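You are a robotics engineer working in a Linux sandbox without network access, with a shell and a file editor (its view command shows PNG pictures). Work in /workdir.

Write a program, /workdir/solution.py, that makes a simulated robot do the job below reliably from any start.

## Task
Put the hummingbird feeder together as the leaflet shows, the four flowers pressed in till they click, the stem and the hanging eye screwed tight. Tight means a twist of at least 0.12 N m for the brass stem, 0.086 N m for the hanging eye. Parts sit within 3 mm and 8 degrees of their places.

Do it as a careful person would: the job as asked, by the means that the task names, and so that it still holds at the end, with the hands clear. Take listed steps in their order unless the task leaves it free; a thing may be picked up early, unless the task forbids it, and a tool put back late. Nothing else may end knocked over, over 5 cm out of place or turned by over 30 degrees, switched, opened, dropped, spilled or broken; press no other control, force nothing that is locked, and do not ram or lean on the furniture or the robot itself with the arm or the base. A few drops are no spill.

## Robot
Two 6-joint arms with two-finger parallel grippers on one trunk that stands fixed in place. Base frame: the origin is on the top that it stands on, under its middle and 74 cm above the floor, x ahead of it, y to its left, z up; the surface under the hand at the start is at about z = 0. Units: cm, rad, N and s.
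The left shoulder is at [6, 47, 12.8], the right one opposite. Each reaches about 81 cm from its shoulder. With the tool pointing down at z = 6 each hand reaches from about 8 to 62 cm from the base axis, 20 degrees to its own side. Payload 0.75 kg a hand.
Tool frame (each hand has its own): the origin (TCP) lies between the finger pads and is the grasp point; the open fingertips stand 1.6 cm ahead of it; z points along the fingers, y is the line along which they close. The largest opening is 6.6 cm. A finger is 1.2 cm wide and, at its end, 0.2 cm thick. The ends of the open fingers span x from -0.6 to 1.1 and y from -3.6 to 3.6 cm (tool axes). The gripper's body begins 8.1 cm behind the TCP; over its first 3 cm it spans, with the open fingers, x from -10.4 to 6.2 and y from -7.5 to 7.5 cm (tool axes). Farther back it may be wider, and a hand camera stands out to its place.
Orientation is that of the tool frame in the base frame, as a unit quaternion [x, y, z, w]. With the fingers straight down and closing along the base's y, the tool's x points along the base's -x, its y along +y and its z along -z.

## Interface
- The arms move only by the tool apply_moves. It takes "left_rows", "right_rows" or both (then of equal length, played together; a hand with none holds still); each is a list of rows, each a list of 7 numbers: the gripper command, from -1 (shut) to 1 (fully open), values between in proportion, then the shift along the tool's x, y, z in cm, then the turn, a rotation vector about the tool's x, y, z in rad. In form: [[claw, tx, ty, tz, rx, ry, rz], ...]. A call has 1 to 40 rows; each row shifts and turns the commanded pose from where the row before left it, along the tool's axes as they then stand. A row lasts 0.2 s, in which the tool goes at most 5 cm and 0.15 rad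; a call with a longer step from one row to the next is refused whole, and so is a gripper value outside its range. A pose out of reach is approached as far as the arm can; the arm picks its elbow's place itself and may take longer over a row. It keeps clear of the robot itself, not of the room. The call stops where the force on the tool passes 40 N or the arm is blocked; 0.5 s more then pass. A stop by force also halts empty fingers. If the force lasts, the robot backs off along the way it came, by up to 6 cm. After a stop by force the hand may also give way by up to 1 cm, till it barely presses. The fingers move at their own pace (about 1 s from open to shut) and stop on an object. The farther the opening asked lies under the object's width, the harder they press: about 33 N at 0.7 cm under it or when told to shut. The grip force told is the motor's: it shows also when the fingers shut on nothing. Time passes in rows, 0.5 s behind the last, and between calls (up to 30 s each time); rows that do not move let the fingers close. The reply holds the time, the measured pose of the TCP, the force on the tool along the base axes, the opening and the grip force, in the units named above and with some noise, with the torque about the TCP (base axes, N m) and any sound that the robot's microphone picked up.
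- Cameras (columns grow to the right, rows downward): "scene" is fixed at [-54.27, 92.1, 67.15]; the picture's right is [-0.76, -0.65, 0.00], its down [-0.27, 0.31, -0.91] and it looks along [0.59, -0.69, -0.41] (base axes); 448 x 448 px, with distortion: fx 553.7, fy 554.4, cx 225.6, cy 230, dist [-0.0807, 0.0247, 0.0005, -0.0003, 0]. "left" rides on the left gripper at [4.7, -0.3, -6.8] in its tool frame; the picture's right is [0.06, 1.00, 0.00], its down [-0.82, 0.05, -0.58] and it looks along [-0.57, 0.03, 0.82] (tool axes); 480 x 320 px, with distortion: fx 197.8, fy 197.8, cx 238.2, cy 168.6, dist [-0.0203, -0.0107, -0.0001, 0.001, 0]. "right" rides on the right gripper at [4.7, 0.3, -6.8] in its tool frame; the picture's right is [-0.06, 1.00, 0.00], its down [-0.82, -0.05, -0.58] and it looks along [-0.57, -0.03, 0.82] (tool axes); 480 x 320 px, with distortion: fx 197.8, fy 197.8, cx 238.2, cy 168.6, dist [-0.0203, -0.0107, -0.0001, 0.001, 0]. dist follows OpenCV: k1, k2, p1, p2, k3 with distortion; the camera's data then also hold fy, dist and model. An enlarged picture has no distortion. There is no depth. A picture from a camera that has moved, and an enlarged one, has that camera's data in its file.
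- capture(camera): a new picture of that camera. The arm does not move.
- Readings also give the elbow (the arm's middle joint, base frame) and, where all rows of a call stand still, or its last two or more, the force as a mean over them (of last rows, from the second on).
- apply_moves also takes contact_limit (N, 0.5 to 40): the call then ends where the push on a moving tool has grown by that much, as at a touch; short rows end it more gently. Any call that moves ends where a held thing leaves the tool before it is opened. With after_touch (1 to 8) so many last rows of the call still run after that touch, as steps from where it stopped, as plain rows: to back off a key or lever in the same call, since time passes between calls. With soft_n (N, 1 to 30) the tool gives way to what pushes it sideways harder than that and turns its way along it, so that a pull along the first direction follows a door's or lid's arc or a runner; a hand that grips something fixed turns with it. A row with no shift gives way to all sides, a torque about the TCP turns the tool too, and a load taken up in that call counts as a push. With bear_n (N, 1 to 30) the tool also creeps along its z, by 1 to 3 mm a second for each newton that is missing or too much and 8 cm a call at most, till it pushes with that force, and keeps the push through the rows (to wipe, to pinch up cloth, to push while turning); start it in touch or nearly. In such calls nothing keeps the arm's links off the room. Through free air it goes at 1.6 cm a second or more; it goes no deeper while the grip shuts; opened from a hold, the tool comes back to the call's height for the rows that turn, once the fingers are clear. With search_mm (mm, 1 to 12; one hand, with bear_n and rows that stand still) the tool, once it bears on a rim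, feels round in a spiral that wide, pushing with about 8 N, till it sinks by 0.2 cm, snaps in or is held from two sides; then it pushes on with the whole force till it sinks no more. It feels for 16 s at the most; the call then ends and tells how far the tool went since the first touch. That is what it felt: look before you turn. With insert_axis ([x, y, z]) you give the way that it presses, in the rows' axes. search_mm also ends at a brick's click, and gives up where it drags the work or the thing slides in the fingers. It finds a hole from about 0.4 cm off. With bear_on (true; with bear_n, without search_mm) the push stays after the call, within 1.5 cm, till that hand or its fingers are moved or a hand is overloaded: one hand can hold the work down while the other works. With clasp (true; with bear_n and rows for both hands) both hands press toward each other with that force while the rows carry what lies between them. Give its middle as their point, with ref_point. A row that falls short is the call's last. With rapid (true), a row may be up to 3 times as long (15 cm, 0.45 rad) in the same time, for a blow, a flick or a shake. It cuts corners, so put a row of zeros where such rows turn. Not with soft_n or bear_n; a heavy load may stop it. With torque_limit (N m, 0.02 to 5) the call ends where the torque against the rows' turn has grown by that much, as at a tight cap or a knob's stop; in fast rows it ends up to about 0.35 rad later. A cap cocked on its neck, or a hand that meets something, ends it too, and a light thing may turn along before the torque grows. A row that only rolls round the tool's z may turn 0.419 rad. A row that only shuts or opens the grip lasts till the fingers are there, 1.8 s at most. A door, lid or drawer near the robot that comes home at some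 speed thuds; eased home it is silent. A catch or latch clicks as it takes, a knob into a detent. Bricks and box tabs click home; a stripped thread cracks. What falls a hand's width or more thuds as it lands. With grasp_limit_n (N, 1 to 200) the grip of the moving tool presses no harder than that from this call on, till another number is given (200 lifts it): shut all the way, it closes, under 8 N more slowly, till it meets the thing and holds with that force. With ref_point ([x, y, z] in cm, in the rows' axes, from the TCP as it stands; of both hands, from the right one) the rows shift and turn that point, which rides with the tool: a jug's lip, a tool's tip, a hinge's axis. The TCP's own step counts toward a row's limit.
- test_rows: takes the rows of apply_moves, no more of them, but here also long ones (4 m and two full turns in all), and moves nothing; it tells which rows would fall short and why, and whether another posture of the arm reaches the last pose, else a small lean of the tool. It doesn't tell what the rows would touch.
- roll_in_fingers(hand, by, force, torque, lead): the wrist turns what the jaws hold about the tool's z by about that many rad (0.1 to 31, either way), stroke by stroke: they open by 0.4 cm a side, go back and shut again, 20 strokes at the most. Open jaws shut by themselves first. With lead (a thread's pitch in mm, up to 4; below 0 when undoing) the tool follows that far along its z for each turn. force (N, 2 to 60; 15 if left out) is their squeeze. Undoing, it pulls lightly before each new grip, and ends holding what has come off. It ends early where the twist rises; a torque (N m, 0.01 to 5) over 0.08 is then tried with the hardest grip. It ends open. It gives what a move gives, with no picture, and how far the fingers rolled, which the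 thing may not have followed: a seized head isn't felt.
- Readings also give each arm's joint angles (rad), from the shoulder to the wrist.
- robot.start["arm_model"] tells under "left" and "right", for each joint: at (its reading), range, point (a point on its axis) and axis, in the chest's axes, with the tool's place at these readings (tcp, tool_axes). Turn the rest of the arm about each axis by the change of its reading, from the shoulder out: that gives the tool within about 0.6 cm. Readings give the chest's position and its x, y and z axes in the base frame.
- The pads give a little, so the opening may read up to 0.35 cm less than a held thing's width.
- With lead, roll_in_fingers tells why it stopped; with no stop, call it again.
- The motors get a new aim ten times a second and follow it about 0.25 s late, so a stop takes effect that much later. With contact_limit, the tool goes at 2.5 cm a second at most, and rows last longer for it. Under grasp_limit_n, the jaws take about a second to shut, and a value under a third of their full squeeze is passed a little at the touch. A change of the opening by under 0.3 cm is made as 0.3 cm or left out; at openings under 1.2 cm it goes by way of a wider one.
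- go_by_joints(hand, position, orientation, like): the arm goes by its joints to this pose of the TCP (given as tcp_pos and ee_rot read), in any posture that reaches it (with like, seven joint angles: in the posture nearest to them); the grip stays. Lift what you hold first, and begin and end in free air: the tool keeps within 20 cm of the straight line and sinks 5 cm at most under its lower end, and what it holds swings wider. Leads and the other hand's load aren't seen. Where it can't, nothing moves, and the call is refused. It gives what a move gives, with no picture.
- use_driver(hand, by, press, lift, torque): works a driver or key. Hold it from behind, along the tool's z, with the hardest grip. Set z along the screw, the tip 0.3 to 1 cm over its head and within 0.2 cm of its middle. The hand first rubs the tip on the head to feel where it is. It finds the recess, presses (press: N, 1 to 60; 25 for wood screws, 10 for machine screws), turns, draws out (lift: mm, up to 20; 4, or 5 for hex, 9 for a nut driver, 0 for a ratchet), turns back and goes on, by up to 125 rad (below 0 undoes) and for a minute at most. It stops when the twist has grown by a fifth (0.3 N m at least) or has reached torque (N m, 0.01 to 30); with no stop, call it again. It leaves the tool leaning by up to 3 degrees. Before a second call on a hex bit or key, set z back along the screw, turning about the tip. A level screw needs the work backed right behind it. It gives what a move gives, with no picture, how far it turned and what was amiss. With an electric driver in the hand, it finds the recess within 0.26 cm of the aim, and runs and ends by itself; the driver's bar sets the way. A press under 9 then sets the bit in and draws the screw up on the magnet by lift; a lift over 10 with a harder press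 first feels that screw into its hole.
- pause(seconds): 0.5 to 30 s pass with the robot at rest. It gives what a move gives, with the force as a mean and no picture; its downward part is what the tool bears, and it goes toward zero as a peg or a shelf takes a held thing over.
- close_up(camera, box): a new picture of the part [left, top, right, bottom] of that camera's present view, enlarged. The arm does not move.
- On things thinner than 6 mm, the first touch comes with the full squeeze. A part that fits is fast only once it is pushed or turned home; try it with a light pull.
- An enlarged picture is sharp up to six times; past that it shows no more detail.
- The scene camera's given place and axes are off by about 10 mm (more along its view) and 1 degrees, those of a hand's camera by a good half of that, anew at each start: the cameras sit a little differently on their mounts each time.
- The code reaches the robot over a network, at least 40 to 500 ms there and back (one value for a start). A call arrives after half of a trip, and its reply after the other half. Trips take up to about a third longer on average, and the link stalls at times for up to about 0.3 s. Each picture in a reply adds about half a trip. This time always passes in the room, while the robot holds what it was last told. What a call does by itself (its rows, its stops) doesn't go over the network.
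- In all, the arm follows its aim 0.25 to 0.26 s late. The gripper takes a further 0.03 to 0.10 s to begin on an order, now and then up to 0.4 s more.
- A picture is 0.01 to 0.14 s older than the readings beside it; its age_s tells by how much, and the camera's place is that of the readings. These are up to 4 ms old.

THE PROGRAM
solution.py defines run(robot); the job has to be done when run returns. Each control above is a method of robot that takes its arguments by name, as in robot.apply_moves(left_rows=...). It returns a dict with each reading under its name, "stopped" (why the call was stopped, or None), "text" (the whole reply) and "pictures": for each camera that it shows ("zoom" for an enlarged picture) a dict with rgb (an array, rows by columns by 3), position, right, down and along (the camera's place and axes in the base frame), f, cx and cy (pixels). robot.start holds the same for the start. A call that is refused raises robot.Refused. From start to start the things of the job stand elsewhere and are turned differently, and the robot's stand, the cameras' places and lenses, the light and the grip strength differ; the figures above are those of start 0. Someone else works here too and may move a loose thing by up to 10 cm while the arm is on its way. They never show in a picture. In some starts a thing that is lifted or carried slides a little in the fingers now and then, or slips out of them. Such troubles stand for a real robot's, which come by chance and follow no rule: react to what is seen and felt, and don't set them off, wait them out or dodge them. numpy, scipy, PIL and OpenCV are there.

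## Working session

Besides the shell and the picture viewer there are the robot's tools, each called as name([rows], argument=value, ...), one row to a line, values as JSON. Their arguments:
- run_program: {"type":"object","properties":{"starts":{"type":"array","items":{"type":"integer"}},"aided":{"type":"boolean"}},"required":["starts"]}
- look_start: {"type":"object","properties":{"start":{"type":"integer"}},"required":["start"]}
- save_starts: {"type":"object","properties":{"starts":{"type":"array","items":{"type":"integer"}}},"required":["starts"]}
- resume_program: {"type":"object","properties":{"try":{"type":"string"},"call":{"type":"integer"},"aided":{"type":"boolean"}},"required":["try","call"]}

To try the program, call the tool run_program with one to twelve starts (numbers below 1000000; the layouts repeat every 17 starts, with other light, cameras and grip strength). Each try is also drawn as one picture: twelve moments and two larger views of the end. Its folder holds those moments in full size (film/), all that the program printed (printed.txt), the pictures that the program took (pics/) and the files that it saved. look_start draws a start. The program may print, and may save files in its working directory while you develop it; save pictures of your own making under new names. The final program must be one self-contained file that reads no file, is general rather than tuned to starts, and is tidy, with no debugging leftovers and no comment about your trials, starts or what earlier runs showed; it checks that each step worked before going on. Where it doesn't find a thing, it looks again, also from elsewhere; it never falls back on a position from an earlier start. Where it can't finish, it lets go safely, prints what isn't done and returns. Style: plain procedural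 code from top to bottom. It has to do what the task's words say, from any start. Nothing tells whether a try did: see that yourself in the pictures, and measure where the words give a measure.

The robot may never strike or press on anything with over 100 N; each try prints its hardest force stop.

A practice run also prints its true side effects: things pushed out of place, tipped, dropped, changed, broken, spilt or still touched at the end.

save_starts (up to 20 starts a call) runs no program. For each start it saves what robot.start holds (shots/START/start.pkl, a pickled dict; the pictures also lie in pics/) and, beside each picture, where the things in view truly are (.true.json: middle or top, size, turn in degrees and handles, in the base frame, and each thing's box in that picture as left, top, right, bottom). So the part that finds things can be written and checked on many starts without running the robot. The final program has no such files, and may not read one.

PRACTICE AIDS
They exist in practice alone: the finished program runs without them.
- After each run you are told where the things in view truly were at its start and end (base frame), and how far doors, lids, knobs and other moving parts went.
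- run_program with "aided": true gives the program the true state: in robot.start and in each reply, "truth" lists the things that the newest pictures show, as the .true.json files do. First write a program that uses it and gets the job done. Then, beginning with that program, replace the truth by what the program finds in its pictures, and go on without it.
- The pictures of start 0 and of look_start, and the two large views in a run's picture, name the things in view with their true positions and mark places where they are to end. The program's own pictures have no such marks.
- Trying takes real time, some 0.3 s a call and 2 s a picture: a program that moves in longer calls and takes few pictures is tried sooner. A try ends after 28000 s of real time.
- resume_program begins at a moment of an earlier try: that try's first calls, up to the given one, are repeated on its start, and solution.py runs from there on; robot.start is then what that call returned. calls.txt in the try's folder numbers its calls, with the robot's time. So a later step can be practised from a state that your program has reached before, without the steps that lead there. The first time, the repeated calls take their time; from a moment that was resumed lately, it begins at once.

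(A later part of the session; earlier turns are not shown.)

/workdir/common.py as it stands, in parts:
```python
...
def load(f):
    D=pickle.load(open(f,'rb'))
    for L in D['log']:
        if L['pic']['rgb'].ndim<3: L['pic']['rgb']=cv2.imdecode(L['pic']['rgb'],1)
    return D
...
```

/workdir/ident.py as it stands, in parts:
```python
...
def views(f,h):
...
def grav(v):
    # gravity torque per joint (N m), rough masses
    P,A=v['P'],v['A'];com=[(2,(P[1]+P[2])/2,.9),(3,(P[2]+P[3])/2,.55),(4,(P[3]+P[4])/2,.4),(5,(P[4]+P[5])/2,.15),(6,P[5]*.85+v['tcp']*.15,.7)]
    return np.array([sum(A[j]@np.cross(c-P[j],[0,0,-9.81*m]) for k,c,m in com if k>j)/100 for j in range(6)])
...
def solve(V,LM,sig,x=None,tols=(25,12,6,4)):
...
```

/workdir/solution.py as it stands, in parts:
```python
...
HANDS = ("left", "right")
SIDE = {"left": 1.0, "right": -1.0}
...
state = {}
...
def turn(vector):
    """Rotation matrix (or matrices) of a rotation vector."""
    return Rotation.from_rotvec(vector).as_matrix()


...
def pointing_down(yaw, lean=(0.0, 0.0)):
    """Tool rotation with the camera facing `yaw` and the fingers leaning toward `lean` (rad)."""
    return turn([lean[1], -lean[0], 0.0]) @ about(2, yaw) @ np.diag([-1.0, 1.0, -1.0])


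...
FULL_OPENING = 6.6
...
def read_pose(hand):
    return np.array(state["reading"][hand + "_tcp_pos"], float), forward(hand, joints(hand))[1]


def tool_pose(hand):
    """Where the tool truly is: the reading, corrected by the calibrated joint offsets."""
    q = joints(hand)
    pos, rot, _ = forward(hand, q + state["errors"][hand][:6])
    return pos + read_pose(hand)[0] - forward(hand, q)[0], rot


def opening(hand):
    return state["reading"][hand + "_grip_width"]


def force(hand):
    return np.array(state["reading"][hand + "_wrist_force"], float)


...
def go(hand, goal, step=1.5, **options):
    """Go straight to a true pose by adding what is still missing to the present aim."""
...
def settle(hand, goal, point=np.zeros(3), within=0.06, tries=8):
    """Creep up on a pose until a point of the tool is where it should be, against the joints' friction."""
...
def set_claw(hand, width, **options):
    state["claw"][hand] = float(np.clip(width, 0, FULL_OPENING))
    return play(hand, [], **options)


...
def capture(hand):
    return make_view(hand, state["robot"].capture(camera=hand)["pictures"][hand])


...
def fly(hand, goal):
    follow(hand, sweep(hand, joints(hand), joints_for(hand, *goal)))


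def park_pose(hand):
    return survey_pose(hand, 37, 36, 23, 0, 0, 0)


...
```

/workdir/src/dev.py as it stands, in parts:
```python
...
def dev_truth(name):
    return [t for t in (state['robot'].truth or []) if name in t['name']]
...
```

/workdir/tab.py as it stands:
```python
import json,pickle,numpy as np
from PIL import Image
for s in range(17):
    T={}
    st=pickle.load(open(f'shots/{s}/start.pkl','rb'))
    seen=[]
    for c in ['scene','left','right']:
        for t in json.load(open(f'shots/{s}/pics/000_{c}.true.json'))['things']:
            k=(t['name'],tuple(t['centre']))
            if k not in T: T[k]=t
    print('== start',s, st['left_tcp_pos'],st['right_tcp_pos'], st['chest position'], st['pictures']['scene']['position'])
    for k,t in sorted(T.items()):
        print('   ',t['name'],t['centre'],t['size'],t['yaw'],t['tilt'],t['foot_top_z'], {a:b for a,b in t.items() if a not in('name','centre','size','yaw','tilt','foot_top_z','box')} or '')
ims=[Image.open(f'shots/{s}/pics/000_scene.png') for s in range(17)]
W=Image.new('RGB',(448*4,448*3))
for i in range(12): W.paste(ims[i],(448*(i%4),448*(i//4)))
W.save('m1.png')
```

```bash
cd /workdir && python3 tab.py; cat common.py mont.py; ls shots/0 shots/0/pics; python3 -c "
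import json
print(json.dumps(json.load(open('shots/0/pics/'+sorted(__import__('os').listdir('shots/0/pics'))[-1])))[:3000])"
```

```text
== start 0 [35.2, 4.29, 21.32] [35.44, -22.27, 23.76] [-0.01, 0.01, 12.8] [-54.27  92.1   67.15]
    ant moat [14.0, 7.8, 1.0] [5.5, 5.5, 2.0] -138.0 0 [0.0, 2.0] 
    brass stem [29.3, -11.5, 7.3] [2.8, 2.8, 11.4] 90.0 0 [1.6, 13.0] 
    feeder cover [31.5, 34.2, 1.4] [19.4, 19.4, 2.7] -57.0 0 [0.0, 2.7] 
    feeder flower [13.5, -4.1, 1.1] [2.9, 2.9, 2.2] -121.0 0 [0.0, 2.2] 
    feeder flower [30.0, -29.6, 1.1] [2.9, 2.9, 2.2] 136.0 180 [0.0, 2.2] 
    feeder flower [35.8, -8.6, 1.1] [2.9, 2.9, 2.2] 147.0 0 [0.0, 2.2] 
    feeder flower [38.1, -19.8, 1.1] [2.9, 2.9, 2.2] -6.0 0 [0.0, 2.2] 
    feeder leaflet [62.8, 7.6, 13.3] [42.0, 19.3, 26.5] -89.0 0 [0.0, 26.5] 
    hanging eye [18.0, -27.6, 0.7] [3.1, 2.0, 4.3] -154.0 104 [-1.0, 2.4] 
    nectar dish [32.3, 7.9, 3.0] [14.1, 14.1, 5.9] 132.0 0 [0.0, 5.9] 
    small drying block [26.5, -15.5, 1.3] [21.0, 10.0, 2.6] -90.0 0 [0.0, 2.6] 
== start 1 [39.58, 46.97, 20.46] [29.56, -29.57, 32.35] [-0.0, -0.0, 12.82] [-53.43 101.62  63.25]
    ant moat [39.9, -22.1, 1.0] [5.5, 5.5, 2.0] -90.0 0 [0.0, 2.0] 
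    brass stem [29.4, -30.5, 7.3] [2.8, 2.8, 11.4] 97.0 0 [1.6, 13.0] 
    feeder cover [23.4, 26.4, 1.4] [19.4, 19.4, 2.7] 143.0 0 [0.0, 2.7] 
    feeder flower [39.6, -38.4, 1.1] [2.9, 2.9, 2.2] -109.0 0 [0.0, 2.2] 
    feeder flower [41.9, -15.5, 1.1] [2.9, 2.9, 2.2] -153.0 0 [0.0, 2.2] 
    feeder flower [49.8, -28.4, 1.1] [2.9, 2.9, 2.2] -20.0 0 [0.0, 2.2] 
    hanging eye [39.8, -9.4, 0.7] [3.1, 2.0, 4.3] -58.0 104 [-1.0, 2.4] 
    nectar dish [22.9, -6.8, 3.0] [14.1, 14.1, 5.9] 40.0 0 [0.0, 5.9] 
    small drying block [27.1, -34.9, 1.3] [21.0, 10.0, 2.6] -83.0 0 [0.0, 2.6] 
== start 2 [28.89, 2.73, 25.75] [30.46, -28.78, 31.67] [-0.0, -0.0, 12.81] [-32.54  61.87  41.92]
    ant moat [44.0, -4.3, 1.0] [5.5, 5.5, 2.0] 80.0 0 [0.0, 2.0] 
    brass stem [29.8, -21.4, 7.3] [2.8, 2.8, 11.4] 93.0 0 [1.6, 13.0] 
    feeder cover [27.5, 26.9, 1.4] [19.4, 19.4, 2.7] 140.0 0 [0.0, 2.7] 
    feeder flower [11.8, -18.2, 1.1] [2.9, 2.9, 2.2] 129.0 0 [0.0, 2.2] 
    feeder flower [25.2, -41.4, 1.1] [2.9, 2.9, 2.2] 120.0 0 [0.0, 2.2] 
    feeder flower [30.6, -10.1, 1.1] [2.9, 2.9, 2.2] -125.0 180 [0.0, 2.2] 
    feeder flower [48.7, -17.4, 1.1] [2.9, 2.9, 2.2] -152.0 0 [0.0, 2.2] 
    feeder leaflet [62.4, -5.8, 13.3] [42.0, 19.3, 26.5] -90.0 0 [0.0, 26.5] 
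    hanging eye [34.4, -31.0, 0.7] [3.1, 2.0, 4.3] -144.0 104 [-1.0, 2.4] 
    nectar dish [27.5, 2.5, 3.0] [14.1, 14.1, 5.9] -81.0 0 [0.0, 5.9] 
    small drying block [27.2, -25.6, 1.3] [21.0, 10.0, 2.6] -87.0 0 [0.0, 2.6] 
== start 3 [39.66, 46.98, 28.94] [33.23, -44.78, 29.42] [-0.0, 0.01, 12.81] [-35.01 110.35  66.74]
    ant moat [9.2, -27.4, 1.0] [5.5, 5.5, 2.0] -17.0 0 [0.0, 2.0] 
    brass stem [30.5, -17.4, 7.3] [2.8, 2.8, 11.4] 87.0 0 [1.6, 13.0] 
    feeder cover [23.2, 34.6, 1.4] [19.4, 19.4, 2.7] -171.0 0 [0.0, 2.7] 
    feeder flower [10.0, -7.8, 1.1] [2.9, 2.9, 2.2] -168.0 0 [0.0, 2.2] 
    feeder flower [16.0, -15.4, 1.1] [2.9, 2.9, 2.2] 33.0 0 [0.0, 2.2] 
    feeder flower [17.9, -28.0, 1.1] [2.9, 2.9, 2.2] 112.0 0 [0.0, 2.2] 
    feeder flower [21.1, -37.4, 1.1] [2.9, 2.9, 2.2] 41.0 0 [0.0, 2.2] 
    feeder leaflet [60.2, 13.3, 13.3] [42.0, 19.3, 26.5] -87.0 0 [0.0, 26.5] 
    hanging eye [37.1, -22.7, 0.7] [3.1, 2.0, 4.3] -11.0 104 [-1.0, 2.4] 
    nectar dish [23.5, 5.5, 3.0] [14.1, 14.1, 5.9] -93.0 0 [0.0, 5.9] 
    small drying block [27.5, -21.2, 1.3] [21.0, 10.0, 2.6] -93.0 0 [0.0, 2.6] 
== start 4 [29.06, 0.86, 21.33] [31.33, -31.59, 30.02] [0.01, 0.01, 12.8] [-82.09 172.46  92.32]
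    ant moat [40.7, -23.2, 1.0] [5.5, 5.5, 2.0] 21.0 0 [0.0, 2.0] 
    brass stem [29.3, -16.5, 7.3] [2.8, 2.8, 11.4] 90.0 0 [1.6, 13.0] 
    feeder cover [23.8, 30.0, 1.4] [19.4, 19.4, 2.7] -24.0 0 [0.0, 2.7] 
    feeder flower [7.7, 3.3, 1.1] [2.9, 2.9, 2.2] 65.0 0 [0.0, 2.2] 
    feeder flower [12.0, -19.7, 1.1] [2.9, 2.9, 2.2] -59.0 0 [0.0, 2.2] 
    feeder flower [21.3, 2.7, 1.1] [2.9, 2.9, 2.2] 32.0 0 [0.0, 2.2] 
    feeder flower [30.7, -37.3, 1.1] [2.9, 2.9, 2.2] -75.0 0 [0.0, 2.2] 
    feeder leaflet [60.0, -0.6, 13.3] [42.0, 19.3, 26.5] -96.0 0 [0.0, 26.5] 
    hanging eye [17.5, -16.3, 0.7] [3.1, 2.0, 4.3] -5.0 104 [-1.0, 2.4] 
    nectar dish [33.5, 3.1, 3.0] [14.1, 14.1, 5.9] -95.0 0 [0.0, 5.9] 
    small drying block [26.5, -20.5, 1.3] [21.0, 10.0, 2.6] -90.0 0 [0.0, 2.6] 
== start 5 [28.99, 1.41, 21.42] [41.88, -41.51, 26.57] [-0.01, -0.0, 12.8] [-79.53  80.74  39.93]
    ant moat [42.6, 6.0, 1.0] [5.5, 5.5, 2.0] 175.0 0 [0.0, 2.0] 
    brass stem [29.3, -16.5, 7.3] [2.8, 2.8, 11.4] 90.0 0 [1.6, 13.0] 
    feeder cover [19.2, 28.9, 1.4] [19.4, 19.4, 2.7] -88.0 0 [0.0, 2.7] 
    feeder flower [4.7, -18.8, 1.1] [2.9, 2.9, 2.2] 24.0 0 [0.0, 2.2] 
    feeder flower [37.1, -16.7, 1.1] [2.9, 2.9, 2.2] 137.0 0 [0.0, 2.2] 
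    feeder flower [37.4, -9.3, 1.1] [2.9, 2.9, 2.2] 28.0 0 [0.0, 2.2] 
    feeder leaflet [59.8, -2.0, 13.3] [42.0, 19.3, 26.5] -85.0 0 [0.0, 26.5] 
    hanging eye [28.3, -33.8, 0.7] [3.1, 2.0, 4.3] 65.0 104 [-1.0, 2.4] 
    nectar dish [21.1, 3.8, 3.0] [14.1, 14.1, 5.9] 73.0 0 [0.0, 5.9] 
    small drying block [26.5, -20.5, 1.3] [21.0, 10.0, 2.6] -90.0 0 [0.0, 2.6] 
== start 6 [35.21, 3.79, 21.41] [34.37, -35.39, 26.16] [-0.0, 0.01, 12.82] [-10.24 115.78  52.59]
    ant moat [36.9, -24.2, 1.0] [5.5, 5.5, 2.0] 144.0 0 [0.0, 2.0] 
    brass stem [29.3, -16.5, 7.3] [2.8, 2.8, 11.4] 90.0 0 [1.6, 13.0] 
    feeder cover [31.2, 31.6, 1.4] [19.4, 19.4, 2.7] 5.0 0 [0.0, 2.7] 
    feeder flower [10.5, -15.4, 1.1] [2.9, 2.9, 2.2] 0.0 0 [0.0, 2.2] 
    feeder flower [16.7, -11.2, 1.1] [2.9, 2.9, 2.2] -28.0 0 [0.0, 2.2] 
    feeder flower [39.3, 2.9, 1.1] [2.9, 2.9, 2.2] -11.0 0 [0.0, 2.2] 
    feeder flower [40.0, -12.2, 1.1] [2.9, 2.9, 2.2] 125.0 0 [0.0, 2.2] 
    feeder leaflet [60.4, -0.5, 13.3] [42.0, 19.3, 26.5] -95.0 0 [0.0, 26.5] 
    hanging eye [25.1, -19.7, 2.3] [3.1, 2.0, 4.3] 88.0 105 [0.8, 3.8] 
    nectar dish [18.4, 4.9, 3.0] [14.1, 14.1, 5.9] -67.0 0 [0.0, 5.9] 
    small drying block [26.5, -20.5, 1.3] [21.0, 10.0, 2.6] -90.0 0 [0.0, 2.6] 
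== start 7 [35.11, 4.97, 21.23] [33.71, -32.74, 30.82] [0.01, 0.0, 12.8] [-26.14  12.   129.6 ]
    ant moat [16.9, 10.3, 1.0] [5.5, 5.5, 2.0] 93.0 0 [0.0, 2.0] 
    brass stem [22.9, -14.4, 7.3] [2.8, 2.8, 11.4] 87.0 0 [1.6, 13.0] 
    feeder cover [22.1, 27.9, 1.4] [19.4, 19.4, 2.7] 68.0 0 [0.0, 2.7] 
    feeder flower [20.9, -30.4, 0.9] [2.9, 2.9, 2.2] 145.0 53 [-1.4, 3.2] 
    feeder flower [37.9, -27.2, 1.1] [2.9, 2.9, 2.2] 32.0 0 [0.0, 2.2] 
    feeder flower [38.9, -20.2, 1.1] [2.9, 2.9, 2.2] 134.0 0 [0.0, 2.2] 
    feeder flower [42.0, 15.7, 1.1] [2.9, 2.9, 2.2] -138.0 0 [0.0, 2.2] 
    feeder leaflet [62.3, 15.2, 13.3] [42.0, 19.3, 26.5] -90.0 0 [0.0, 26.5] 
    hanging eye [38.3, -16.3, 0.7] [3.1, 2.0, 4.3] -1.0 105 [-0.8, 2.2] 
    nectar dish [29.7, 6.0, 3.0] [14.1, 14.1, 5.9] -85.0 0 [0.0, 5.9] 
    small drying block [19.9, -18.3, 1.3] [21.0, 10.0, 2.6] -93.0 0 [0.0, 2.6] 
== start 8 [34.98, 5.69, 21.44] [38.73, -34.58, 25.55] [0.0, 0.0, 12.79] [15.09 91.71 38.68]
    ant moat [42.6, 10.6, 1.0] [5.5, 5.5, 2.0] -81.0 0 [0.0, 2.0] 
    brass stem [29.3, -16.5, 7.3] [2.8, 2.8, 11.4] 90.0 0 [1.6, 13.0] 
    feeder cover [26.5, 31.3, 1.4] [19.4, 19.4, 2.7] 6.0 0 [0.0, 2.7] 
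    feeder flower [17.1, -33.9, 1.1] [2.9, 2.9, 2.2] 50.0 0 [0.0, 2.2] 
    feeder flower [36.9, 4.2, 1.1] [2.9, 2.9, 2.2] -101.0 0 [0.0, 2.2] 
    feeder flower [37.7, -15.6, 1.1] [2.9, 2.9, 2.2] -121.0 0 [0.0, 2.2] 
    feeder flower [39.1, -9.7, 1.1] [2.9, 2.9, 2.2] 122.0 0 [0.0, 2.2] 
    feeder leaflet [61.5, 12.7, 13.3] [42.0, 19.3, 26.5] -90.0 0 [0.0, 26.5] 
    hanging eye [16.4, -23.4, 0.7] [3.1, 2.0, 4.3] 126.0 104 [-1.0, 2.4] 
    nectar dish [22.5, 2.6, 3.0] [14.1, 14.1, 5.9] 28.0 0 [0.0, 5.9] 
    small drying block [26.5, -20.5, 1.3] [21.0, 10.0, 2.6] -90.0 0 [0.0, 2.6] 
== start 9 [34.87, 6.13, 21.34] [28.14, -21.56, 29.09] [-0.01, -0.02, 12.81] [-12.19 133.45  58.91]
    ant moat [46.0, -3.7, 1.0] [5.5, 5.5, 2.0] 138.0 0 [0.0, 2.0] 
    brass stem [36.6, -5.5, 7.3] [2.8, 2.8, 11.4] 94.0 0 [1.6, 13.0] 
    feeder cover [36.7, 40.1, 1.4] [19.4, 19.4, 2.7] 27.0 0 [0.0, 2.7] 
    feeder flower [7.0, -25.6, 1.1] [2.9, 2.9, 2.2] -179.0 0 [0.0, 2.2] 
    feeder flower [21.5, 0.6, 1.1] [2.9, 2.9, 2.2] -36.0 0 [0.0, 2.2] 
    feeder flower [24.7, -25.8, 1.1] [2.9, 2.9, 2.2] -126.0 0 [0.0, 2.2] 
    feeder flower [44.1, 5.1, 1.1] [2.9, 2.9, 2.2] -169.0 0 [0.0, 2.2] 
    feeder leaflet [62.1, 5.4, 13.3] [42.0, 19.3, 26.5] -91.0 0 [0.0, 26.5] 
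    hanging eye [18.7, -19.2, 0.7] [3.1, 2.0, 4.3] 73.0 104 [-1.0, 2.4] 
    nectar dish [31.7, 15.4, 3.0] [14.1, 14.1, 5.9] -10.0 0 [0.0, 5.9] 
    small drying block [34.1, -9.7, 1.3] [21.0, 10.0, 2.6] -86.0 0 [0.0, 2.6] 
== start 10 [30.89, 17.45, 27.51] [33.72, -10.77, 21.49] [0.01, -0.01, 12.81] [  8.78 100.54  43.13]
    ant moat [43.1, 6.4, 1.0] [5.5, 5.5, 2.0] 172.0 0 [0.0, 2.0] 
    brass stem [31.1, -15.7, 7.3] [2.8, 2.8, 11.4] 95.0 0 [1.6, 13.0] 
    feeder cover [31.3, 41.4, 1.4] [19.4, 19.4, 2.7] -100.0 0 [0.0, 2.7] 
    feeder flower [13.8, -19.8, 1.1] [2.9, 2.9, 2.2] -19.0 0 [0.0, 2.2] 
    feeder flower [26.2, -4.5, 1.1] [2.9, 2.9, 2.2] -30.0 0 [0.0, 2.2] 
    feeder flower [35.3, -3.6, 1.1] [2.9, 2.9, 2.2] -101.0 0 [0.0, 2.2] 
    feeder flower [44.3, -10.6, 1.1] [2.9, 2.9, 2.2] -151.0 0 [0.0, 2.2] 
    feeder leaflet [60.4, 3.8, 13.3] [42.0, 19.3, 26.5] -96.0 0 [0.0, 26.5] 
    hanging eye [15.2, -0.8, 0.7] [3.1, 2.0, 4.3] 180.0 104 [-1.0, 2.4] 
    nectar dish [28.5, 10.6, 3.0] [14.1, 14.1, 5.9] 154.0 0 [0.0, 5.9] 
    small drying block [28.7, -20.0, 1.3] [21.0, 10.0, 2.6] -85.0 0 [0.0, 2.6] 
== start 11 [35.19, 4.35, 21.32] [42.84, -40.66, 25.39] [-0.0, 0.01, 12.8] [ -1.35   5.07 113.31]
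    ant moat [27.7, 17.2, 1.0] [5.5, 5.5, 2.0] -164.0 0 [0.0, 2.0] 
    brass stem [26.2, -13.1, 7.3] [2.8, 2.8, 11.4] 94.0 0 [1.6, 13.0] 
    feeder cover [31.2, 39.2, 1.4] [19.4, 19.4, 2.7] -97.0 0 [0.0, 2.7] 
    feeder flower [11.2, -19.3, 1.1] [2.9, 2.9, 2.2] 74.0 0 [0.0, 2.2] 
    feeder flower [30.9, -1.1, 1.1] [2.9, 2.9, 2.2] 76.0 0 [0.0, 2.2] 
    feeder flower [32.6, -21.2, 1.1] [2.9, 2.9, 2.2] 167.0 180 [0.0, 2.2] 
    feeder flower [41.4, -7.5, 1.1] [2.9, 2.9, 2.2] -51.0 0 [0.0, 2.2] 
    feeder leaflet [56.2, 3.5, 13.3] [42.0, 19.3, 26.5] -91.0 0 [0.0, 26.5] 
    hanging eye [20.0, -25.1, 2.3] [3.1, 2.0, 4.3] -175.0 105 [0.8, 3.8] 
    nectar dish [14.1, 6.0, 3.0] [14.1, 14.1, 5.9] -6.0 0 [0.0, 5.9] 
    small drying block [23.7, -17.3, 1.3] [21.0, 10.0, 2.6] -86.0 0 [0.0, 2.6] 
== start 12 [33.64, 11.18, 21.46] [32.17, -14.76, 26.64] [-0.02, 0.01, 12.8] [-21.9   19.94 134.13]
    ant moat [42.1, -25.8, 1.0] [5.5, 5.5, 2.0] 107.0 0 [0.0, 2.0] 
    brass stem [27.4, -13.2, 7.3] [2.8, 2.8, 11.4] 96.0 0 [1.6, 13.0] 
    feeder cover [27.3, 30.4, 1.4] [19.4, 19.4, 2.7] -157.0 0 [0.0, 2.7] 
    feeder flower [18.6, 3.7, 1.1] [2.9, 2.9, 2.2] 42.0 0 [0.0, 2.2] 
    feeder flower [23.3, 14.5, 1.1] [2.9, 2.9, 2.2] 86.0 0 [0.0, 2.2] 
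    feeder flower [26.6, 1.7, 1.1] [2.9, 2.9, 2.2] -38.0 0 [0.0, 2.2] 
    feeder flower [38.6, -11.4, 1.1] [2.9, 2.9, 2.2] 92.0 0 [0.0, 2.2] 
    feeder leaflet [60.9, 6.1, 13.3] [42.0, 19.3, 26.5] -90.0 0 [0.0, 26.5] 
    hanging eye [13.6, -14.9, 0.7] [3.1, 2.0, 4.3] -54.0 104 [-1.0, 2.4] 
    nectar dish [39.2, 6.8, 3.0] [14.1, 14.1, 5.9] -109.0 0 [0.0, 5.9] 
    small drying block [25.0, -17.4, 1.3] [21.0, 10.0, 2.6] -84.0 0 [0.0, 2.6] 
== start 13 [39.56, 46.98, 20.43] [25.34, -36.78, 34.13] [0.02, -0.0, 12.79] [-74.17  93.76  50.93]
    ant moat [3.1, -23.6, 1.0] [5.5, 5.5, 2.0] 74.0 0 [0.0, 2.0] 
    brass stem [29.3, -26.5, 7.3] [2.8, 2.8, 11.4] 90.0 0 [1.6, 13.0] 
    feeder cover [16.9, 19.9, 1.4] [19.4, 19.4, 2.7] -4.0 0 [0.0, 2.7] 
    feeder flower [18.4, -15.2, 1.1] [2.9, 2.9, 2.2] 68.0 0 [0.0, 2.2] 
    feeder flower [31.7, -15.6, 1.1] [2.9, 2.9, 2.2] -121.0 0 [0.0, 2.2] 
    feeder flower [37.9, -17.0, 1.1] [2.9, 2.9, 2.2] -67.0 0 [0.0, 2.2] 
    feeder flower [43.4, -20.9, 1.1] [2.9, 2.9, 2.2] -13.0 0 [0.0, 2.2] 
    hanging eye [34.7, -41.2, 0.7] [3.1, 2.0, 4.3] -50.0 104 [-1.0, 2.4] 
    nectar dish [31.1, -3.4, 3.0] [14.1, 14.1, 5.9] -98.0 0 [0.0, 5.9] 
    small drying block [26.5, -30.5, 1.3] [21.0, 10.0, 2.6] -90.0 0 [0.0, 2.6] 
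== start 14 [34.9, 6.41, 21.28] [28.24, -21.39, 31.08] [0.0, -0.02, 12.8] [-14.1   -3.6  107.44]
    ant moat [40.7, -12.8, 1.0] [5.5, 5.5, 2.0] 109.0 0 [0.0, 2.0] 
    brass stem [25.1, -11.3, 7.3] [2.8, 2.8, 11.4] 88.0 0 [1.6, 13.0] 
    feeder cover [26.9, 34.7, 1.4] [19.4, 19.4, 2.7] 40.0 0 [0.0, 2.7] 
    feeder flower [2.5, -23.5, 1.1] [2.9, 2.9, 2.2] 142.0 0 [0.0, 2.2] 
    feeder flower [5.5, -17.0, 1.1] [2.9, 2.9, 2.2] -92.0 0 [0.0, 2.2] 
    feeder flower [22.0, -2.4, 1.3] [2.9, 2.9, 2.2] -162.0 84 [-0.6, 3.2] 
    feeder flower [34.5, -23.5, 1.1] [2.9, 2.9, 2.2] -4.0 0 [0.0, 2.2] 
    feeder leaflet [57.8, -2.7, 13.3] [42.0, 19.3, 26.5] -88.0 0 [0.0, 26.5] 
    hanging eye [27.3, -4.2, 1.1] [3.1, 2.0, 4.3] 53.0 87 [-0.8, 3.0] 
    nectar dish [27.0, 7.7, 3.0] [14.1, 14.1, 5.9] -91.0 0 [0.0, 5.9] 
    small drying block [22.2, -15.2, 1.3] [21.0, 10.0, 2.6] -92.0 0 [0.0, 2.6] 
== start 15 [32.96, 13.14, 26.5] [35.68, -21.9, 21.51] [-0.01, -0.0, 12.81] [ -3.5  -14.88 103.93]
    ant moat [45.0, -20.5, 1.0] [5.5, 5.5, 2.0] 124.0 0 [0.0, 2.0] 
    brass stem [29.3, -16.5, 7.3] [2.8, 2.8, 11.4] 90.0 0 [1.6, 13.0] 
    feeder cover [24.5, 30.3, 1.4] [19.4, 19.4, 2.7] 146.0 0 [0.0, 2.7] 
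    feeder flower [7.1, -18.1, 1.1] [2.9, 2.9, 2.2] -81.0 0 [0.0, 2.2] 
    feeder flower [10.5, -5.1, 1.1] [2.9, 2.9, 2.2] -167.0 0 [0.0, 2.2] 
    feeder flower [33.0, -5.9, 1.1] [2.9, 2.9, 2.2] 166.0 0 [0.0, 2.2] 
    feeder flower [45.1, -1.4, 1.1] [2.9, 2.9, 2.2] -83.0 0 [0.0, 2.2] 
    feeder leaflet [61.2, -4.6, 13.3] [42.0, 19.3, 26.5] -87.0 0 [0.0, 26.5] 
    hanging eye [18.9, 6.6, 0.7] [3.1, 2.0, 4.3] 105.0 105 [-0.8, 2.2] 
    nectar dish [32.2, 6.5, 3.0] [14.1, 14.1, 5.9] -84.0 0 [0.0, 5.9] 
    small drying block [26.5, -20.5, 1.3] [21.0, 10.0, 2.6] -90.0 0 [0.0, 2.6] 
== start 16 [28.93, -0.93, 21.04] [32.04, -45.8, 33.89] [-0.01, 0.01, 12.81] [-27.97  77.82  37.79]
    ant moat [22.2, -17.4, 1.0] [5.5, 5.5, 2.0] 43.0 0 [0.0, 2.0] 
    brass stem [13.8, -19.4, 7.3] [2.8, 2.8, 11.4] 92.0 0 [1.6, 13.0] 
    feeder cover [4.1, 24.2, 1.4] [19.4, 19.4, 2.7] -131.0 0 [0.0, 2.7] 
    feeder flower [-6.7, -25.4, 1.1] [2.9, 2.9, 2.2] -41.0 0 [0.0, 2.2] 
    feeder flower [25.0, -33.5, 1.1] [2.9, 2.9, 2.2] 69.0 0 [0.0, 2.2] 
    feeder flower [25.6, -38.9, 1.1] [2.9, 2.9, 2.2] -37.0 0 [0.0, 2.2] 
    feeder flower [26.9, 7.9, 1.1] [2.9, 2.9, 2.2] 102.0 0 [0.0, 2.2] 
    feeder leaflet [44.2, -13.3, 13.3] [42.0, 19.3, 26.5] -85.0 0 [0.0, 26.5] 
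    hanging eye [-0.7, -22.5, 0.7] [3.1, 2.0, 4.3] -25.0 104 [-1.0, 2.4] 
    nectar dish [15.6, -2.3, 3.0] [14.1, 14.1, 5.9] -94.0 0 [0.0, 5.9] 
    small drying block [11.1, -23.5, 1.3] [21.0, 10.0, 2.6] -88.0 0 [0.0, 2.6] 
import pickle,cv2,numpy as np
np.set_printoptions(precision=2, suppress=True, linewidth=170)
def load(f):
    D=pickle.load(open(f,'rb'))
    for L in D['log']:
        if L['pic']['rgb'].ndim<3: L['pic']['rgb']=cv2.imdecode(L['pic']['rgb'],1)
    return D
def grid(ims,cols,out='m1.png'):
    H=max(i.shape[0] for i in ims);W=max(i.shape[1] for i in ims)
    ims=[np.pad(i if i.ndim==3 else np.dstack([i]*3),((0,H-i.shape[0]),(0,W-i.shape[1]),(0,0))) for i in ims]
    ims+= [np.zeros_like(ims[0])]*(-len(ims)%cols)
    cv2.imwrite(out,np.vstack([np.hstack(ims[i:i+cols]) for i in range(0,len(ims),cols)])[...,::-1])
import sys,glob
from PIL import Image, ImageDraw
def mont(files,out,cols=4,w=None):
    ims=[Image.open(f).convert('RGB') for f in files]
    if w: ims=[i.resize((w,int(i.height*w/i.width)),Image.LANCZOS) for i in ims]
    W=max(i.width for i in ims);H=max(i.height for i in ims)
    rows=(len(ims)+cols-1)//cols
    M=Image.new('RGB',(W*cols,H*rows))
    for k,i in enumerate(ims):
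        ImageDraw.Draw(i).text((3,3),files[k].split('/')[-1],fill=(255,0,255))
        M.paste(i,(W*(k%cols),H*(k//cols)))
    M.save(out)
if __name__=='__main__':
    mont(sys.argv[4:],sys.argv[1],int(sys.argv[2]),int(sys.argv[3]) or None)
shots/0:
pics
start.pkl

shots/0/pics:
000_left.json
000_left.png
000_left.true.json
000_right.json
000_right.png
000_right.true.json
000_scene.json
000_scene.png
000_scene.true.json
{"time_s": 0.0, "things": [{"name": "nectar dish", "centre": [32.3, 7.9, 3.0], "size": [14.1, 14.1, 5.9], "yaw": 132.0, "tilt": 0, "foot_top_z": [0.0, 5.9], "box": [149, 260, 207, 296]}, {"name": "feeder cover", "centre": [31.5, 34.2, 1.4], "size": [19.4, 19.4, 2.7], "yaw": -57.0, "tilt": 0, "foot_top_z": [0.0, 2.7], "box": [46, 304, 132, 356]}, {"name": "ant moat", "centre": [14.0, 7.8, 1.0], "size": [5.5, 5.5, 2.0], "yaw": -138.0, "tilt": 0, "foot_top_z": [0.0, 2.0], "box": [224, 296, 248, 316]}, {"name": "feeder flower", "centre": [30.0, -29.6, 1.1], "size": [2.9, 2.9, 2.2], "yaw": 136.0, "tilt": 180, "foot_top_z": [0.0, 2.2], "box": [271, 232, 281, 242]}, {"name": "feeder flower", "centre": [13.5, -4.1, 1.1], "size": [2.9, 2.9, 2.2], "yaw": -121.0, "tilt": 0, "foot_top_z": [0.0, 2.2], "box": [263, 280, 277, 291]}, {"name": "feeder flower", "centre": [35.8, -8.6, 1.1], "size": [2.9, 2.9, 2.2], "yaw": 147.0, "tilt": 0, "foot_top_z": [0.0, 2.2], "box": [206, 248, 218, 258]}, {"name": "feeder flower", "centre": [38.1, -19.8, 1.1], "size": [2.9, 2.9, 2.2], "yaw": -6.0, "tilt": 0, "foot_top_z": [0.0, 2.2], "box": [227, 233, 236, 243]}, {"name": "brass stem", "centre": [29.3, -11.5, 7.3], "size": [2.8, 2.8, 11.4], "yaw": 90.0, "tilt": 0, "foot_top_z": [1.6, 13.0], "box": [233, 216, 243, 258]}, {"name": "hanging eye", "centre": [18.0, -27.6, 0.7], "size": [3.1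, 2.0, 4.3], "yaw": -154.0, "tilt": 104, "foot_top_z": [-1.0, 2.4], "box": [301, 243, 312, 256]}, {"name": "small drying block", "centre": [26.5, -15.5, 1.3], "size": [21.0, 10.0, 2.6], "yaw": -90.0, "tilt": 0, "foot_top_z": [0.0, 2.6], "box": [215, 237, 293, 279]}, {"name": "feeder leaflet", "centre": [62.8, 7.6, 13.3], "size": [42.0, 19.3, 26.5], "yaw": -89.0, "tilt": 0, "foot_top_z": [0.0, 26.5], "box": [10, 138, 179, 286]}]}
```

View /workdir/start0/pics/000_scene.png

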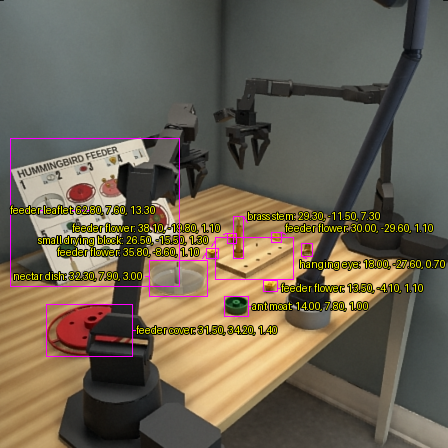

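```bash
cd /workdir && cat ident.py; cat tips.py | head -60; ls runs/009_start10 runs/007_start8; cat runs/009_start10/printed.txt | head -40
```

```text
from common import *
import sys
from fit1 import pj,cam
from scipy.optimize import least_squares
from scipy.spatial.transform import Rotation as R
def chroma(rgb):
    f=cv2.GaussianBlur(rgb.astype('f4'),(0,0),.5)+6
    l=np.log(f);a=l[...,0]-l[...,1];b=l[...,1]-l[...,2]
    wood=(a>.08)&(a<.45)&(b>.2)&(b<.8)&(f[...,1]>60)
    return a-np.median(a[wood]),b-np.median(b[wood]),l[...,1]-np.median(l[...,1][wood]),f
def lathe(prof,n=40):
    a=np.arange(n)*2*np.pi/n
    return np.vstack([np.stack([r*np.cos(a),r*np.sin(a),z+0*a],1) for r,z in prof])
FL=lathe([(.32,0),(.46,.4),(1.0,1.05),(1.3,1.6),(1.5,2.2)]);MO=lathe([(2.5,0),(2.7,2)]);HO=lathe([(.5,0)])
def cen(u):
    m=cv2.moments(cv2.convexHull(u.astype('f4')));return np.array([m['m10'],m['m01']])/m['m00'],m['m00']
def blobs(mask):
    out=[]
    for c in cv2.findContours(mask.astype('u1'),cv2.RETR_EXTERNAL,cv2.CHAIN_APPROX_NONE)[0]:
        c=c[:,0]
        if len(c)<12 or c.min()<2 or c[:,0].max()>mask.shape[1]-3 or c[:,1].max()>mask.shape[0]-3 or cv2.contourArea(c)<10: continue
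        u=(c+.5)/3-.5;out.append((*cen(u),u))
    return out
def up(x): return cv2.resize(x,None,fx=3,fy=3,interpolation=cv2.INTER_LINEAR)
def frames(am,q):
    T=np.eye(4);A=[];P=[]
    for i in range(7):
        ax=np.array(am['axis'][i]);pt=np.array(am['point'][i])+[0,0,12.8]
        A.append(T[:3,:3]@ax);P.append(T[:3,:3]@pt+T[:3,3])
        M=np.eye(4);M[:3,:3]=R.from_rotvec(ax*(q[i]-am['at'][i])).as_matrix();M[:3,3]=pt-M[:3,:3]@pt;T=T@M
    k=[0,1,3,4,5,6]
    return np.array(A)[k],np.array(P)[k],T[:3,:3]@(np.array(am['tcp'])+[0,0,12.8])+T[:3,3]
def views(f,h):
    D=load(f);am=D['start']['arm_model'][h];V=[]
    for L in D['log']:
        if L['h']!=h or L['tag']!='v':continue
        p=L['pic'];a,b,l,g=chroma(p['rgb']);r=L['r']
        A,P,tcp=frames(am,r[h+'_joint angles'])
        fing=cv2.dilate((g.max(2)<62).astype('u1'),np.ones((5,5)))>0;fing[:110]=0
        red=(up(a-.6*b)>.3)
        disc=np.zeros(red.shape,'u1');cv2.drawContours(disc,cv2.findContours(cv2.morphologyEx(red.astype('u1'),cv2.MORPH_OPEN,np.ones((9,9))),cv2.RETR_EXTERNAL,1)[0],-1,1,-1)
        lr=up(np.log(g[...,0]));dark=lr<cv2.medianBlur((lr*40).astype('u1'),61)/40-.35
        B={'flower':blobs(up(b)>.38),'moat':blobs(up(a)<-.42),'hole':blobs((disc>0)&(~red|dark))}
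        for k in B: B[k]=[x for x in B[k] if not fing[x[2][:,1].round().astype(int),x[2][:,0].round().astype(int)].any()]
        V.append(dict(p=p,A=A,P=P,tcp=np.array(r[h+'_tcp_pos']),Q=R.from_quat(r[h+'_ee_rot']).as_matrix(),B=B,q=np.delete(r[h+'_joint angles'],2),F=np.array(r[h+'_wrist_force']),M=np.array(r[h+'_moment']),fk=tcp))
    LM=[]
    for t in D['start']['truth']:
        c=np.array([*t['centre'][:2],0])
        if 'flower' in t['name'] and t['tilt']==0: LM.append(('flower',c,FL))
        if 'moat' in t['name']: LM.append(('moat',c,MO))
        if 'cover' in t['name']:
            for i in range(4): y=np.radians(t['yaw']+90*i);LM.append(('hole',c+[4.7*np.cos(y),4.7*np.sin(y),1.1],HO))
    return V,LM
def grav(v):
    # gravity torque per joint (N m), rough masses
    P,A=v['P'],v['A'];com=[(2,(P[1]+P[2])/2,.9),(3,(P[2]+P[3])/2,.55),(4,(P[3]+P[4])/2,.4),(5,(P[4]+P[5])/2,.15),(6,P[5]*.85+v['tcp']*.15,.7)]
    return np.array([sum(A[j]@np.cross(c-P[j],[0,0,-9.81*m]) for k,c,m in com if k>j)/100 for j in range(6)])
def true_cam(v,dq,mount):
    t,Q=cam(v['p'])
    t=t+v['Q']@mount[:3];Q=R.from_rotvec(v['Q']@mount[3:]).as_matrix()@Q
    for j in range(5,-1,-1):
        M=R.from_rotvec(v['A'][j]*dq[j]).as_matrix();t=M@(t-v['P'][j])+v['P'][j];Q=M@Q
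    return t,Q
def dqs(v,x):
    return x[:6]+x[12:18]*v['g']+x[18:24]*v['s']
def match(V,LM,x,tol):
    O=[]
    for i,v in enumerate(V):
        t,Q=true_cam(v,dqs(v,x),x[6:12])
        for j,(k,c,S) in enumerate(LM):
            Xc=(c+S-t)@Q
            if Xc[:,2].min()<5 or abs(Xc[0,:2]/Xc[0,2]).max()>1.4: continue
            m,ar=cen(pj(v['p'],Xc));ref=c+[0,0,S[:,2].mean()]
            cand=[b for b in v['B'][k] if (.75 if k!='hole' else .5)<b[1]/ar<1.35 and np.linalg.norm(b[0]-m)<tol]
            if cand:
                b=min(cand,key=lambda b:np.linalg.norm(b[0]-m));O.append((i,j,ref,b[0]-m+pj(v['p'],(ref-t)@Q),b[1]/ar))
    return O
def solve(V,LM,sig,x=None,tols=(25,12,6,4)):
    x=np.zeros(24+2*len(LM)) if x is None else x
    sig=np.r_[sig,[.06]*2*len(LM)]
    for tol in tols:
        O=match(V,LM,x,tol)
        def res(z):
            x=z*sig;C=[true_cam(v,dqs(v,x),x[6:12]) for v in V]
            return np.r_[np.concatenate([(pj(V[i]['p'],(X+[*x[24+2*j:][:2],0]-C[i][0])@C[i][1])-u)/.4 for i,j,X,u,_ in O]),z]
        s=least_squares(res,x/sig,loss='soft_l1',f_scale=1.5,max_nfev=12);x=s.x*sig
    e=s.fun[:2*len(O)].reshape(-1,2)*.4
    return x,O,e,np.sqrt(np.diag(np.linalg.inv(s.jac.T@s.jac)))*sig
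if __name__=='__main__':
  for s in sys.argv[1:]:
    for h in ('left','right'):
        V,LM=views(f'runs/007_start{s}/log.pkl',h)
        for v in V:
            v['g']=grav(v);v['s']=np.tanh(np.array([v['A'][j]@(np.cross(v['tcp']-v['P'][j],v['F'])/100+v['M']) for j in range(6)])/np.array([.3,.5,.5,.1,.1,.05]))
        print(s,h,'fk err',np.abs([v['fk']-v['tcp'] for v in V]).max(0))
        x=None
        for name,cg,cb in (('offsets',1e-7,1e-7),('+grav',.01,1e-7),('+back',.01,.005)):
            x,O,e,sd=solve(V,LM,np.r_[[.04]*6,[.6]*3,[.012]*3,[cg]*6,[cb]*6],x,(25,12,6,4) if x is None else (4,))
            print(name,len(O),'med',np.median(np.linalg.norm(e,axis=1)).round(2),'dq',np.degrees(x[:6]),'mount',x[6:9],np.degrees(x[9:12]),'g',np.degrees(x[12:18]),'b',np.degrees(x[18:24]))
        print('   sd',np.degrees(sd[:6]),sd[6:9],np.degrees(sd[9:24]))
from ident import *
obs=[]
for s in (10,8,6):
    D=load(f'runs/007_start{s}/log.pkl')
    for h in ('left','right'):
        V,LM=views(f'runs/007_start{s}/log.pkl',h)
        for v in V: v['g']=grav(v);v['s']=0*v['g']
        x,O,e,sd=solve(V,LM,np.r_[[.04]*6,[.6]*3,[.012]*3,[1e-7]*12])
        v=V[0];t,Q=cam(v['p']);t0=v['Q'].T@(t-v['tcp']);Q0=v['Q'].T@Q
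        ts=np.array([v['Q'].T@(cam(v['p'])[0]-v['tcp']) for v in V]);Qs=R.from_matrix([v['Q'].T@cam(v['p'])[1] for v in V])
        t0=ts.mean(0);Q0=Qs.mean().as_matrix()
        print(s,h,'nominal',t0.round(3),ts.std(0).round(3),Q0.round(4).T.tolist(),{k:v['p'][k] for k in ('f','cx','cy','dist')})
        t=t0+x[6:9];Q=R.from_rotvec(x[9:12]).as_matrix()@Q0
        I=np.array([v['p']['rgb'][...,0] for v in V]).astype('f4');m=np.percentile(I,80,axis=0)
        mk=up(m)<(np.median(m[200:260,20:60])+np.median(m[60:100,200:280]))/2
        n,lab=cv2.connectedComponents(mk.astype('u1'))
        for sg,seed in ((-1,(60,190)),(1,(420,195))):
            yy,xx=np.nonzero(lab==lab[seed[1]*3,seed[0]*3]);u=(np.stack([xx,yy],1)+.5)/3-.5;u=u[u[:,1]<200]
            out=[]
            for d in ([-sg*.7,-1],[-sg,0.]):
                k=u@d;out.append(u[k>k.max()-.3].mean(0))
            obs.append((v['p'],t,Q,sg,out))
        A=[]
        for k in (0,1):
            rays=[]
            for p,t,Q,sg,out in obs[-2:]:
                r=cv2.undistortPoints(out[k].reshape(1,1,2),np.array([[p['f'],0,p['cx']],[0,p['fy'],p['cy']],[0,0,1]]),np.array(p['dist'],float))[0,0];rays.append(Q@[*r,1])
            lam=6.6/np.linalg.norm(rays[1]-rays[0]);print('    ',k,t+lam*rays[0],t+lam*rays[1])
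runs/007_start8:
calls.txt
film
film.png
log.pkl
pics
printed.txt
solution.py

runs/009_start10:
calls.txt
film
film.png
log.pkl
pics
printed.txt
solution.py
flower [35.48 -3.55  1.7 ] 8
flower [ 44.52 -10.58   1.7 ] 8
flower [26.42 -4.49  1.73] 6
flower [ 14.06 -19.83   1.66] 4
moat [43.54  6.19  1.15] 4
port [57.37 -0.68  1.1 ] 4
socket [ 25.66 -12.66   1.6 ] 7
socket [ 26.54 -22.64   1.6 ] 5
socket [ 26.1  -17.69   1.6 ] 5
socket [ 27.   -27.62   1.6 ] 4
real 95 cpu 8
```

```bash
cd /workdir && cat > geterr.py <<'E'
from ident import *
out={}
for s in (10,8,6):
    out[s]={}
    for h in ('left','right'):
        V,LM=views(f'runs/007_start{s}/log.pkl',h)
        for v in V: v['g']=grav(v);v['s']=0*v['g']
        x,O,e,sd=solve(V,LM,np.r_[[.04]*6,[.6]*3,[.012]*3,[1e-7]*12])
        f=-1 if h=='left' else 1
        out[s][h]=(x[:12]*np.r_[f,1,1,f,1,f,np.ones(6)]).round(5).tolist()
        print(s,h,len(O),np.degrees(x[:6]),x[6:9],np.degrees(x[9:12]))
open('errs.py','w').write('ERRS='+repr(out)+'\n')
E
python3 geterr.py; cat errs.py; cat runs/007_start8/calls.txt | head
```

```text
10 left 54 [ 1.26  0.1  -0.24 -3.19 -0.2  -0.13] [ 0.71  0.68 -0.79] [-0.09 -0.36 -0.18]
10 right 58 [ 1.1   0.11 -0.04 -2.25 -0.66 -3.89] [-0.6  -0.48  1.28] [-0.56 -0.3  -0.29]
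8 left 67 [-0.25 -0.13  0.24 -0.25  0.72  1.67] [-0.2  -0.2  -0.18] [-0.25  0.93 -0.17]
8 right 46 [-0.51 -0.28  0.38 -0.38  1.11 -3.18] [-0.05  0.04  0.35] [-0.03  0.02 -0.15]
6 left 49 [-1.45 -0.46 -0.08  4.41  0.44 -2.4 ] [ 0.43  0.3  -0.49] [-0.14 -0.93  0.25]
6 right 54 [ 0.92  0.3  -0.06 -2.15 -0.59 -1.28] [ 0.15 -0.16  1.12] [-0.1  -0.36 -0.13]
ERRS={10: {'left': [-0.02193, 0.00182, -0.00416, 0.05574, -0.00346, 0.00225, 0.70747, 0.67608, -0.78576, -0.00155, -0.00636, -0.00317], 'right': [0.01919, 0.00188, -0.00071, -0.03925, -0.01146, -0.06795, -0.59737, -0.48409, 1.28092, -0.00978, -0.00523, -0.00502]}, 8: {'left': [0.00429, -0.0023, 0.0042, 0.00428, 0.01256, -0.02919, -0.20204, -0.20366, -0.18428, -0.00444, 0.0162, -0.0029], 'right': [-0.00897, -0.00486, 0.00659, -0.00665, 0.01939, -0.05543, -0.05285, 0.04267, 0.35198, -0.0006, 0.00038, -0.00257]}, 6: {'left': [0.02528, -0.00798, -0.00142, -0.07692, 0.00769, 0.04192, 0.43091, 0.3021, -0.48934, -0.00237, -0.0163, 0.00431], 'right': [0.01598, 0.0052, -0.00103, -0.0376, -0.01031, -0.02231, 0.15143, -0.1609, 1.12336, -0.00174, -0.00621, -0.00221]}}
1 3.4 s apply_moves
2 4.2 s apply_moves
3 5.8 s apply_moves
4 6.6 s apply_moves
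5 9.0 s apply_moves
6 9.8 s apply_moves
7 10.6 s apply_moves
8 11.6 s apply_moves
9 11.6 s capture
10 11.8 s close_up
```

```bash
cd /workdir && cat > xlib.py <<'E'

# ---- experiment helpers
def xbegin(robot, s):
    st = robot.start
    state.clear()
    state.update(robot=robot, reading=st, wood={}, tips={}, errors={h: np.array(ERRS[s][h]) for h in HANDS}, claw=dict.fromkeys(HANDS, FULL_OPENING))
    state["shoulder"] = {h: np.array([6, 47 * SIDE[h], 12.8]) for h in HANDS}
    state["aim"] = {h: read_pose(h) for h in HANDS}
def mark(name):
    pickle.dump({k: state[k] for k in ('aim', 'claw', 'reading')} | {'reading': {k: v for k, v in state['reading'].items() if k != 'pictures'}}, open('mark_%s.pkl' % name, 'wb'))
    print('== mark', name, 'call', state['robot'].n, 'aim', repr({h: (state['aim'][h][0].round(3).tolist(), Rotation.from_matrix(state['aim'][h][1]).as_rotvec().round(4).tolist()) for h in HANDS}), state['claw'])
def unmark(aim, claw):
    state['aim'] = {h: (np.array(a[0]), turn(a[1])) for h, a in aim.items()}; state['claw'] = claw
def say(h, tag, text=False):
    r = state['reading']; p, R = tool_pose(h)
    print('[%d] %s t=%.1f' % (state['robot'].n, tag, r['clock']), p, 'lean', np.degrees(R[:2, 2]), 'F', force(h), 'w', opening(h), r[h + '_grasp_force'], 'lag', state['aim'][h][0] - read_pose(h)[0], r.get('sound', ''))
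    if text: print('    ', ' | '.join(l for l in r['text'].split('\n') if not l.startswith(('left_', 'right_', 'chest', 'clock')))[:700])
def P(x, y, z, yaw, lean=(0, 0)):
    return np.array([x, y, z], float), pointing_down(yaw, lean)
def snap(h, *names, box=(140, 60, 340, 240)):
    state['robot'].close_up(camera=h, box=list(box))
    state['robot'].capture(camera='scene')
    for n in names:
        for t in dev_truth(n): print('      truth', t['name'], t['centre'], t['yaw'], t['tilt'], t['foot_top_z'])
def rise(h, z):
    p, R = tool_pose(h); go(h, (np.array([p[0], p[1], z]), R))
E
cat > x1.py <<'E'
def run(robot):
    xbegin(robot, 8)
    for h in HANDS: fly(h, park_pose(h))
    h = 'right'; y = 1.2
    fly(h, P(22.5, 2.6, 14, y)); say(h, 'above'); set_claw(h, 4.0)
    go(h, P(22.5, 2.6, 8.5, y)); say(h, 'go'); settle(h, P(22.5, 2.6, 8.5, y)); say(h, 'settled'); snap(h, 'dish')
    go(h, P(22.5, 2.6, 3.9, y)); say(h, 'go'); settle(h, P(22.5, 2.6, 3.9, y)); say(h, 'settled')
    set_claw(h, 0, grasp_limit_n=20); say(h, 'shut', 1); snap(h, 'dish')
    rise(h, 7); say(h, 'lifted'); snap(h, 'dish')
    go(h, P(17, -1, 7, y)); go(h, P(17, -1, 4.6, y)); settle(h, P(17, -1, 4.6, y)); say(h, 'over')
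    go(h, P(17, -1, 3.7, y), step=0.3); say(h, 'down'); set_claw(h, 4.0); rise(h, 14); snap(h, 'dish')
    fly(h, park_pose(h))
    mark('dish')
    d = dev_truth('dish')[0]['centre']
    h = 'left'; y = -0.6
    fly(h, P(26.5, 31.3, 10, y)); set_claw(h, 5.5)
    go(h, P(26.5, 31.3, 6, y)); settle(h, P(26.5, 31.3, 6, y)); say(h, 'settled'); snap(h, 'cover')
    go(h, P(26.5, 31.3, 2.95, y)); say(h, 'go'); settle(h, P(26.5, 31.3, 2.95, y)); say(h, 'settled')
    set_claw(h, 0, grasp_limit_n=30); say(h, 'shut', 1); snap(h, 'cover')
    rise(h, 12); say(h, 'lifted'); snap(h, 'cover')
    y = -1.4
    fly(h, P(d[0], d[1], 12, y)); settle(h, P(d[0], d[1], 10, y)); say(h, 'over'); snap(h, 'cover', 'dish')
    for z in (8, 7, 6, 5.4):
        go(h, P(d[0], d[1], z, y), step=0.4); say(h, 'down')
        settle(h, P(d[0], d[1], z, y), tries=3); say(h, 'down'); snap(h, 'cover', 'dish')
    go(h, P(d[0], d[1], 4.6, y), step=0.2); say(h, 'down', 1); snap(h, 'cover', 'dish')
    set_claw(h, 5.5); say(h, 'open', 1); rise(h, 14); snap(h, 'cover', 'dish')
    fly(h, park_pose(h))
    mark('cover')
E
cat > xb.sh <<'E'
#!/bin/bash
cd /workdir; cat src/[a-z]_*.py errs.py xlib.py $1 src/dev.py > solution.py; python3 -m py_compile solution.py
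E
chmod +x xb.sh; ./xb.sh x1.py
```

```text
(no output)
```

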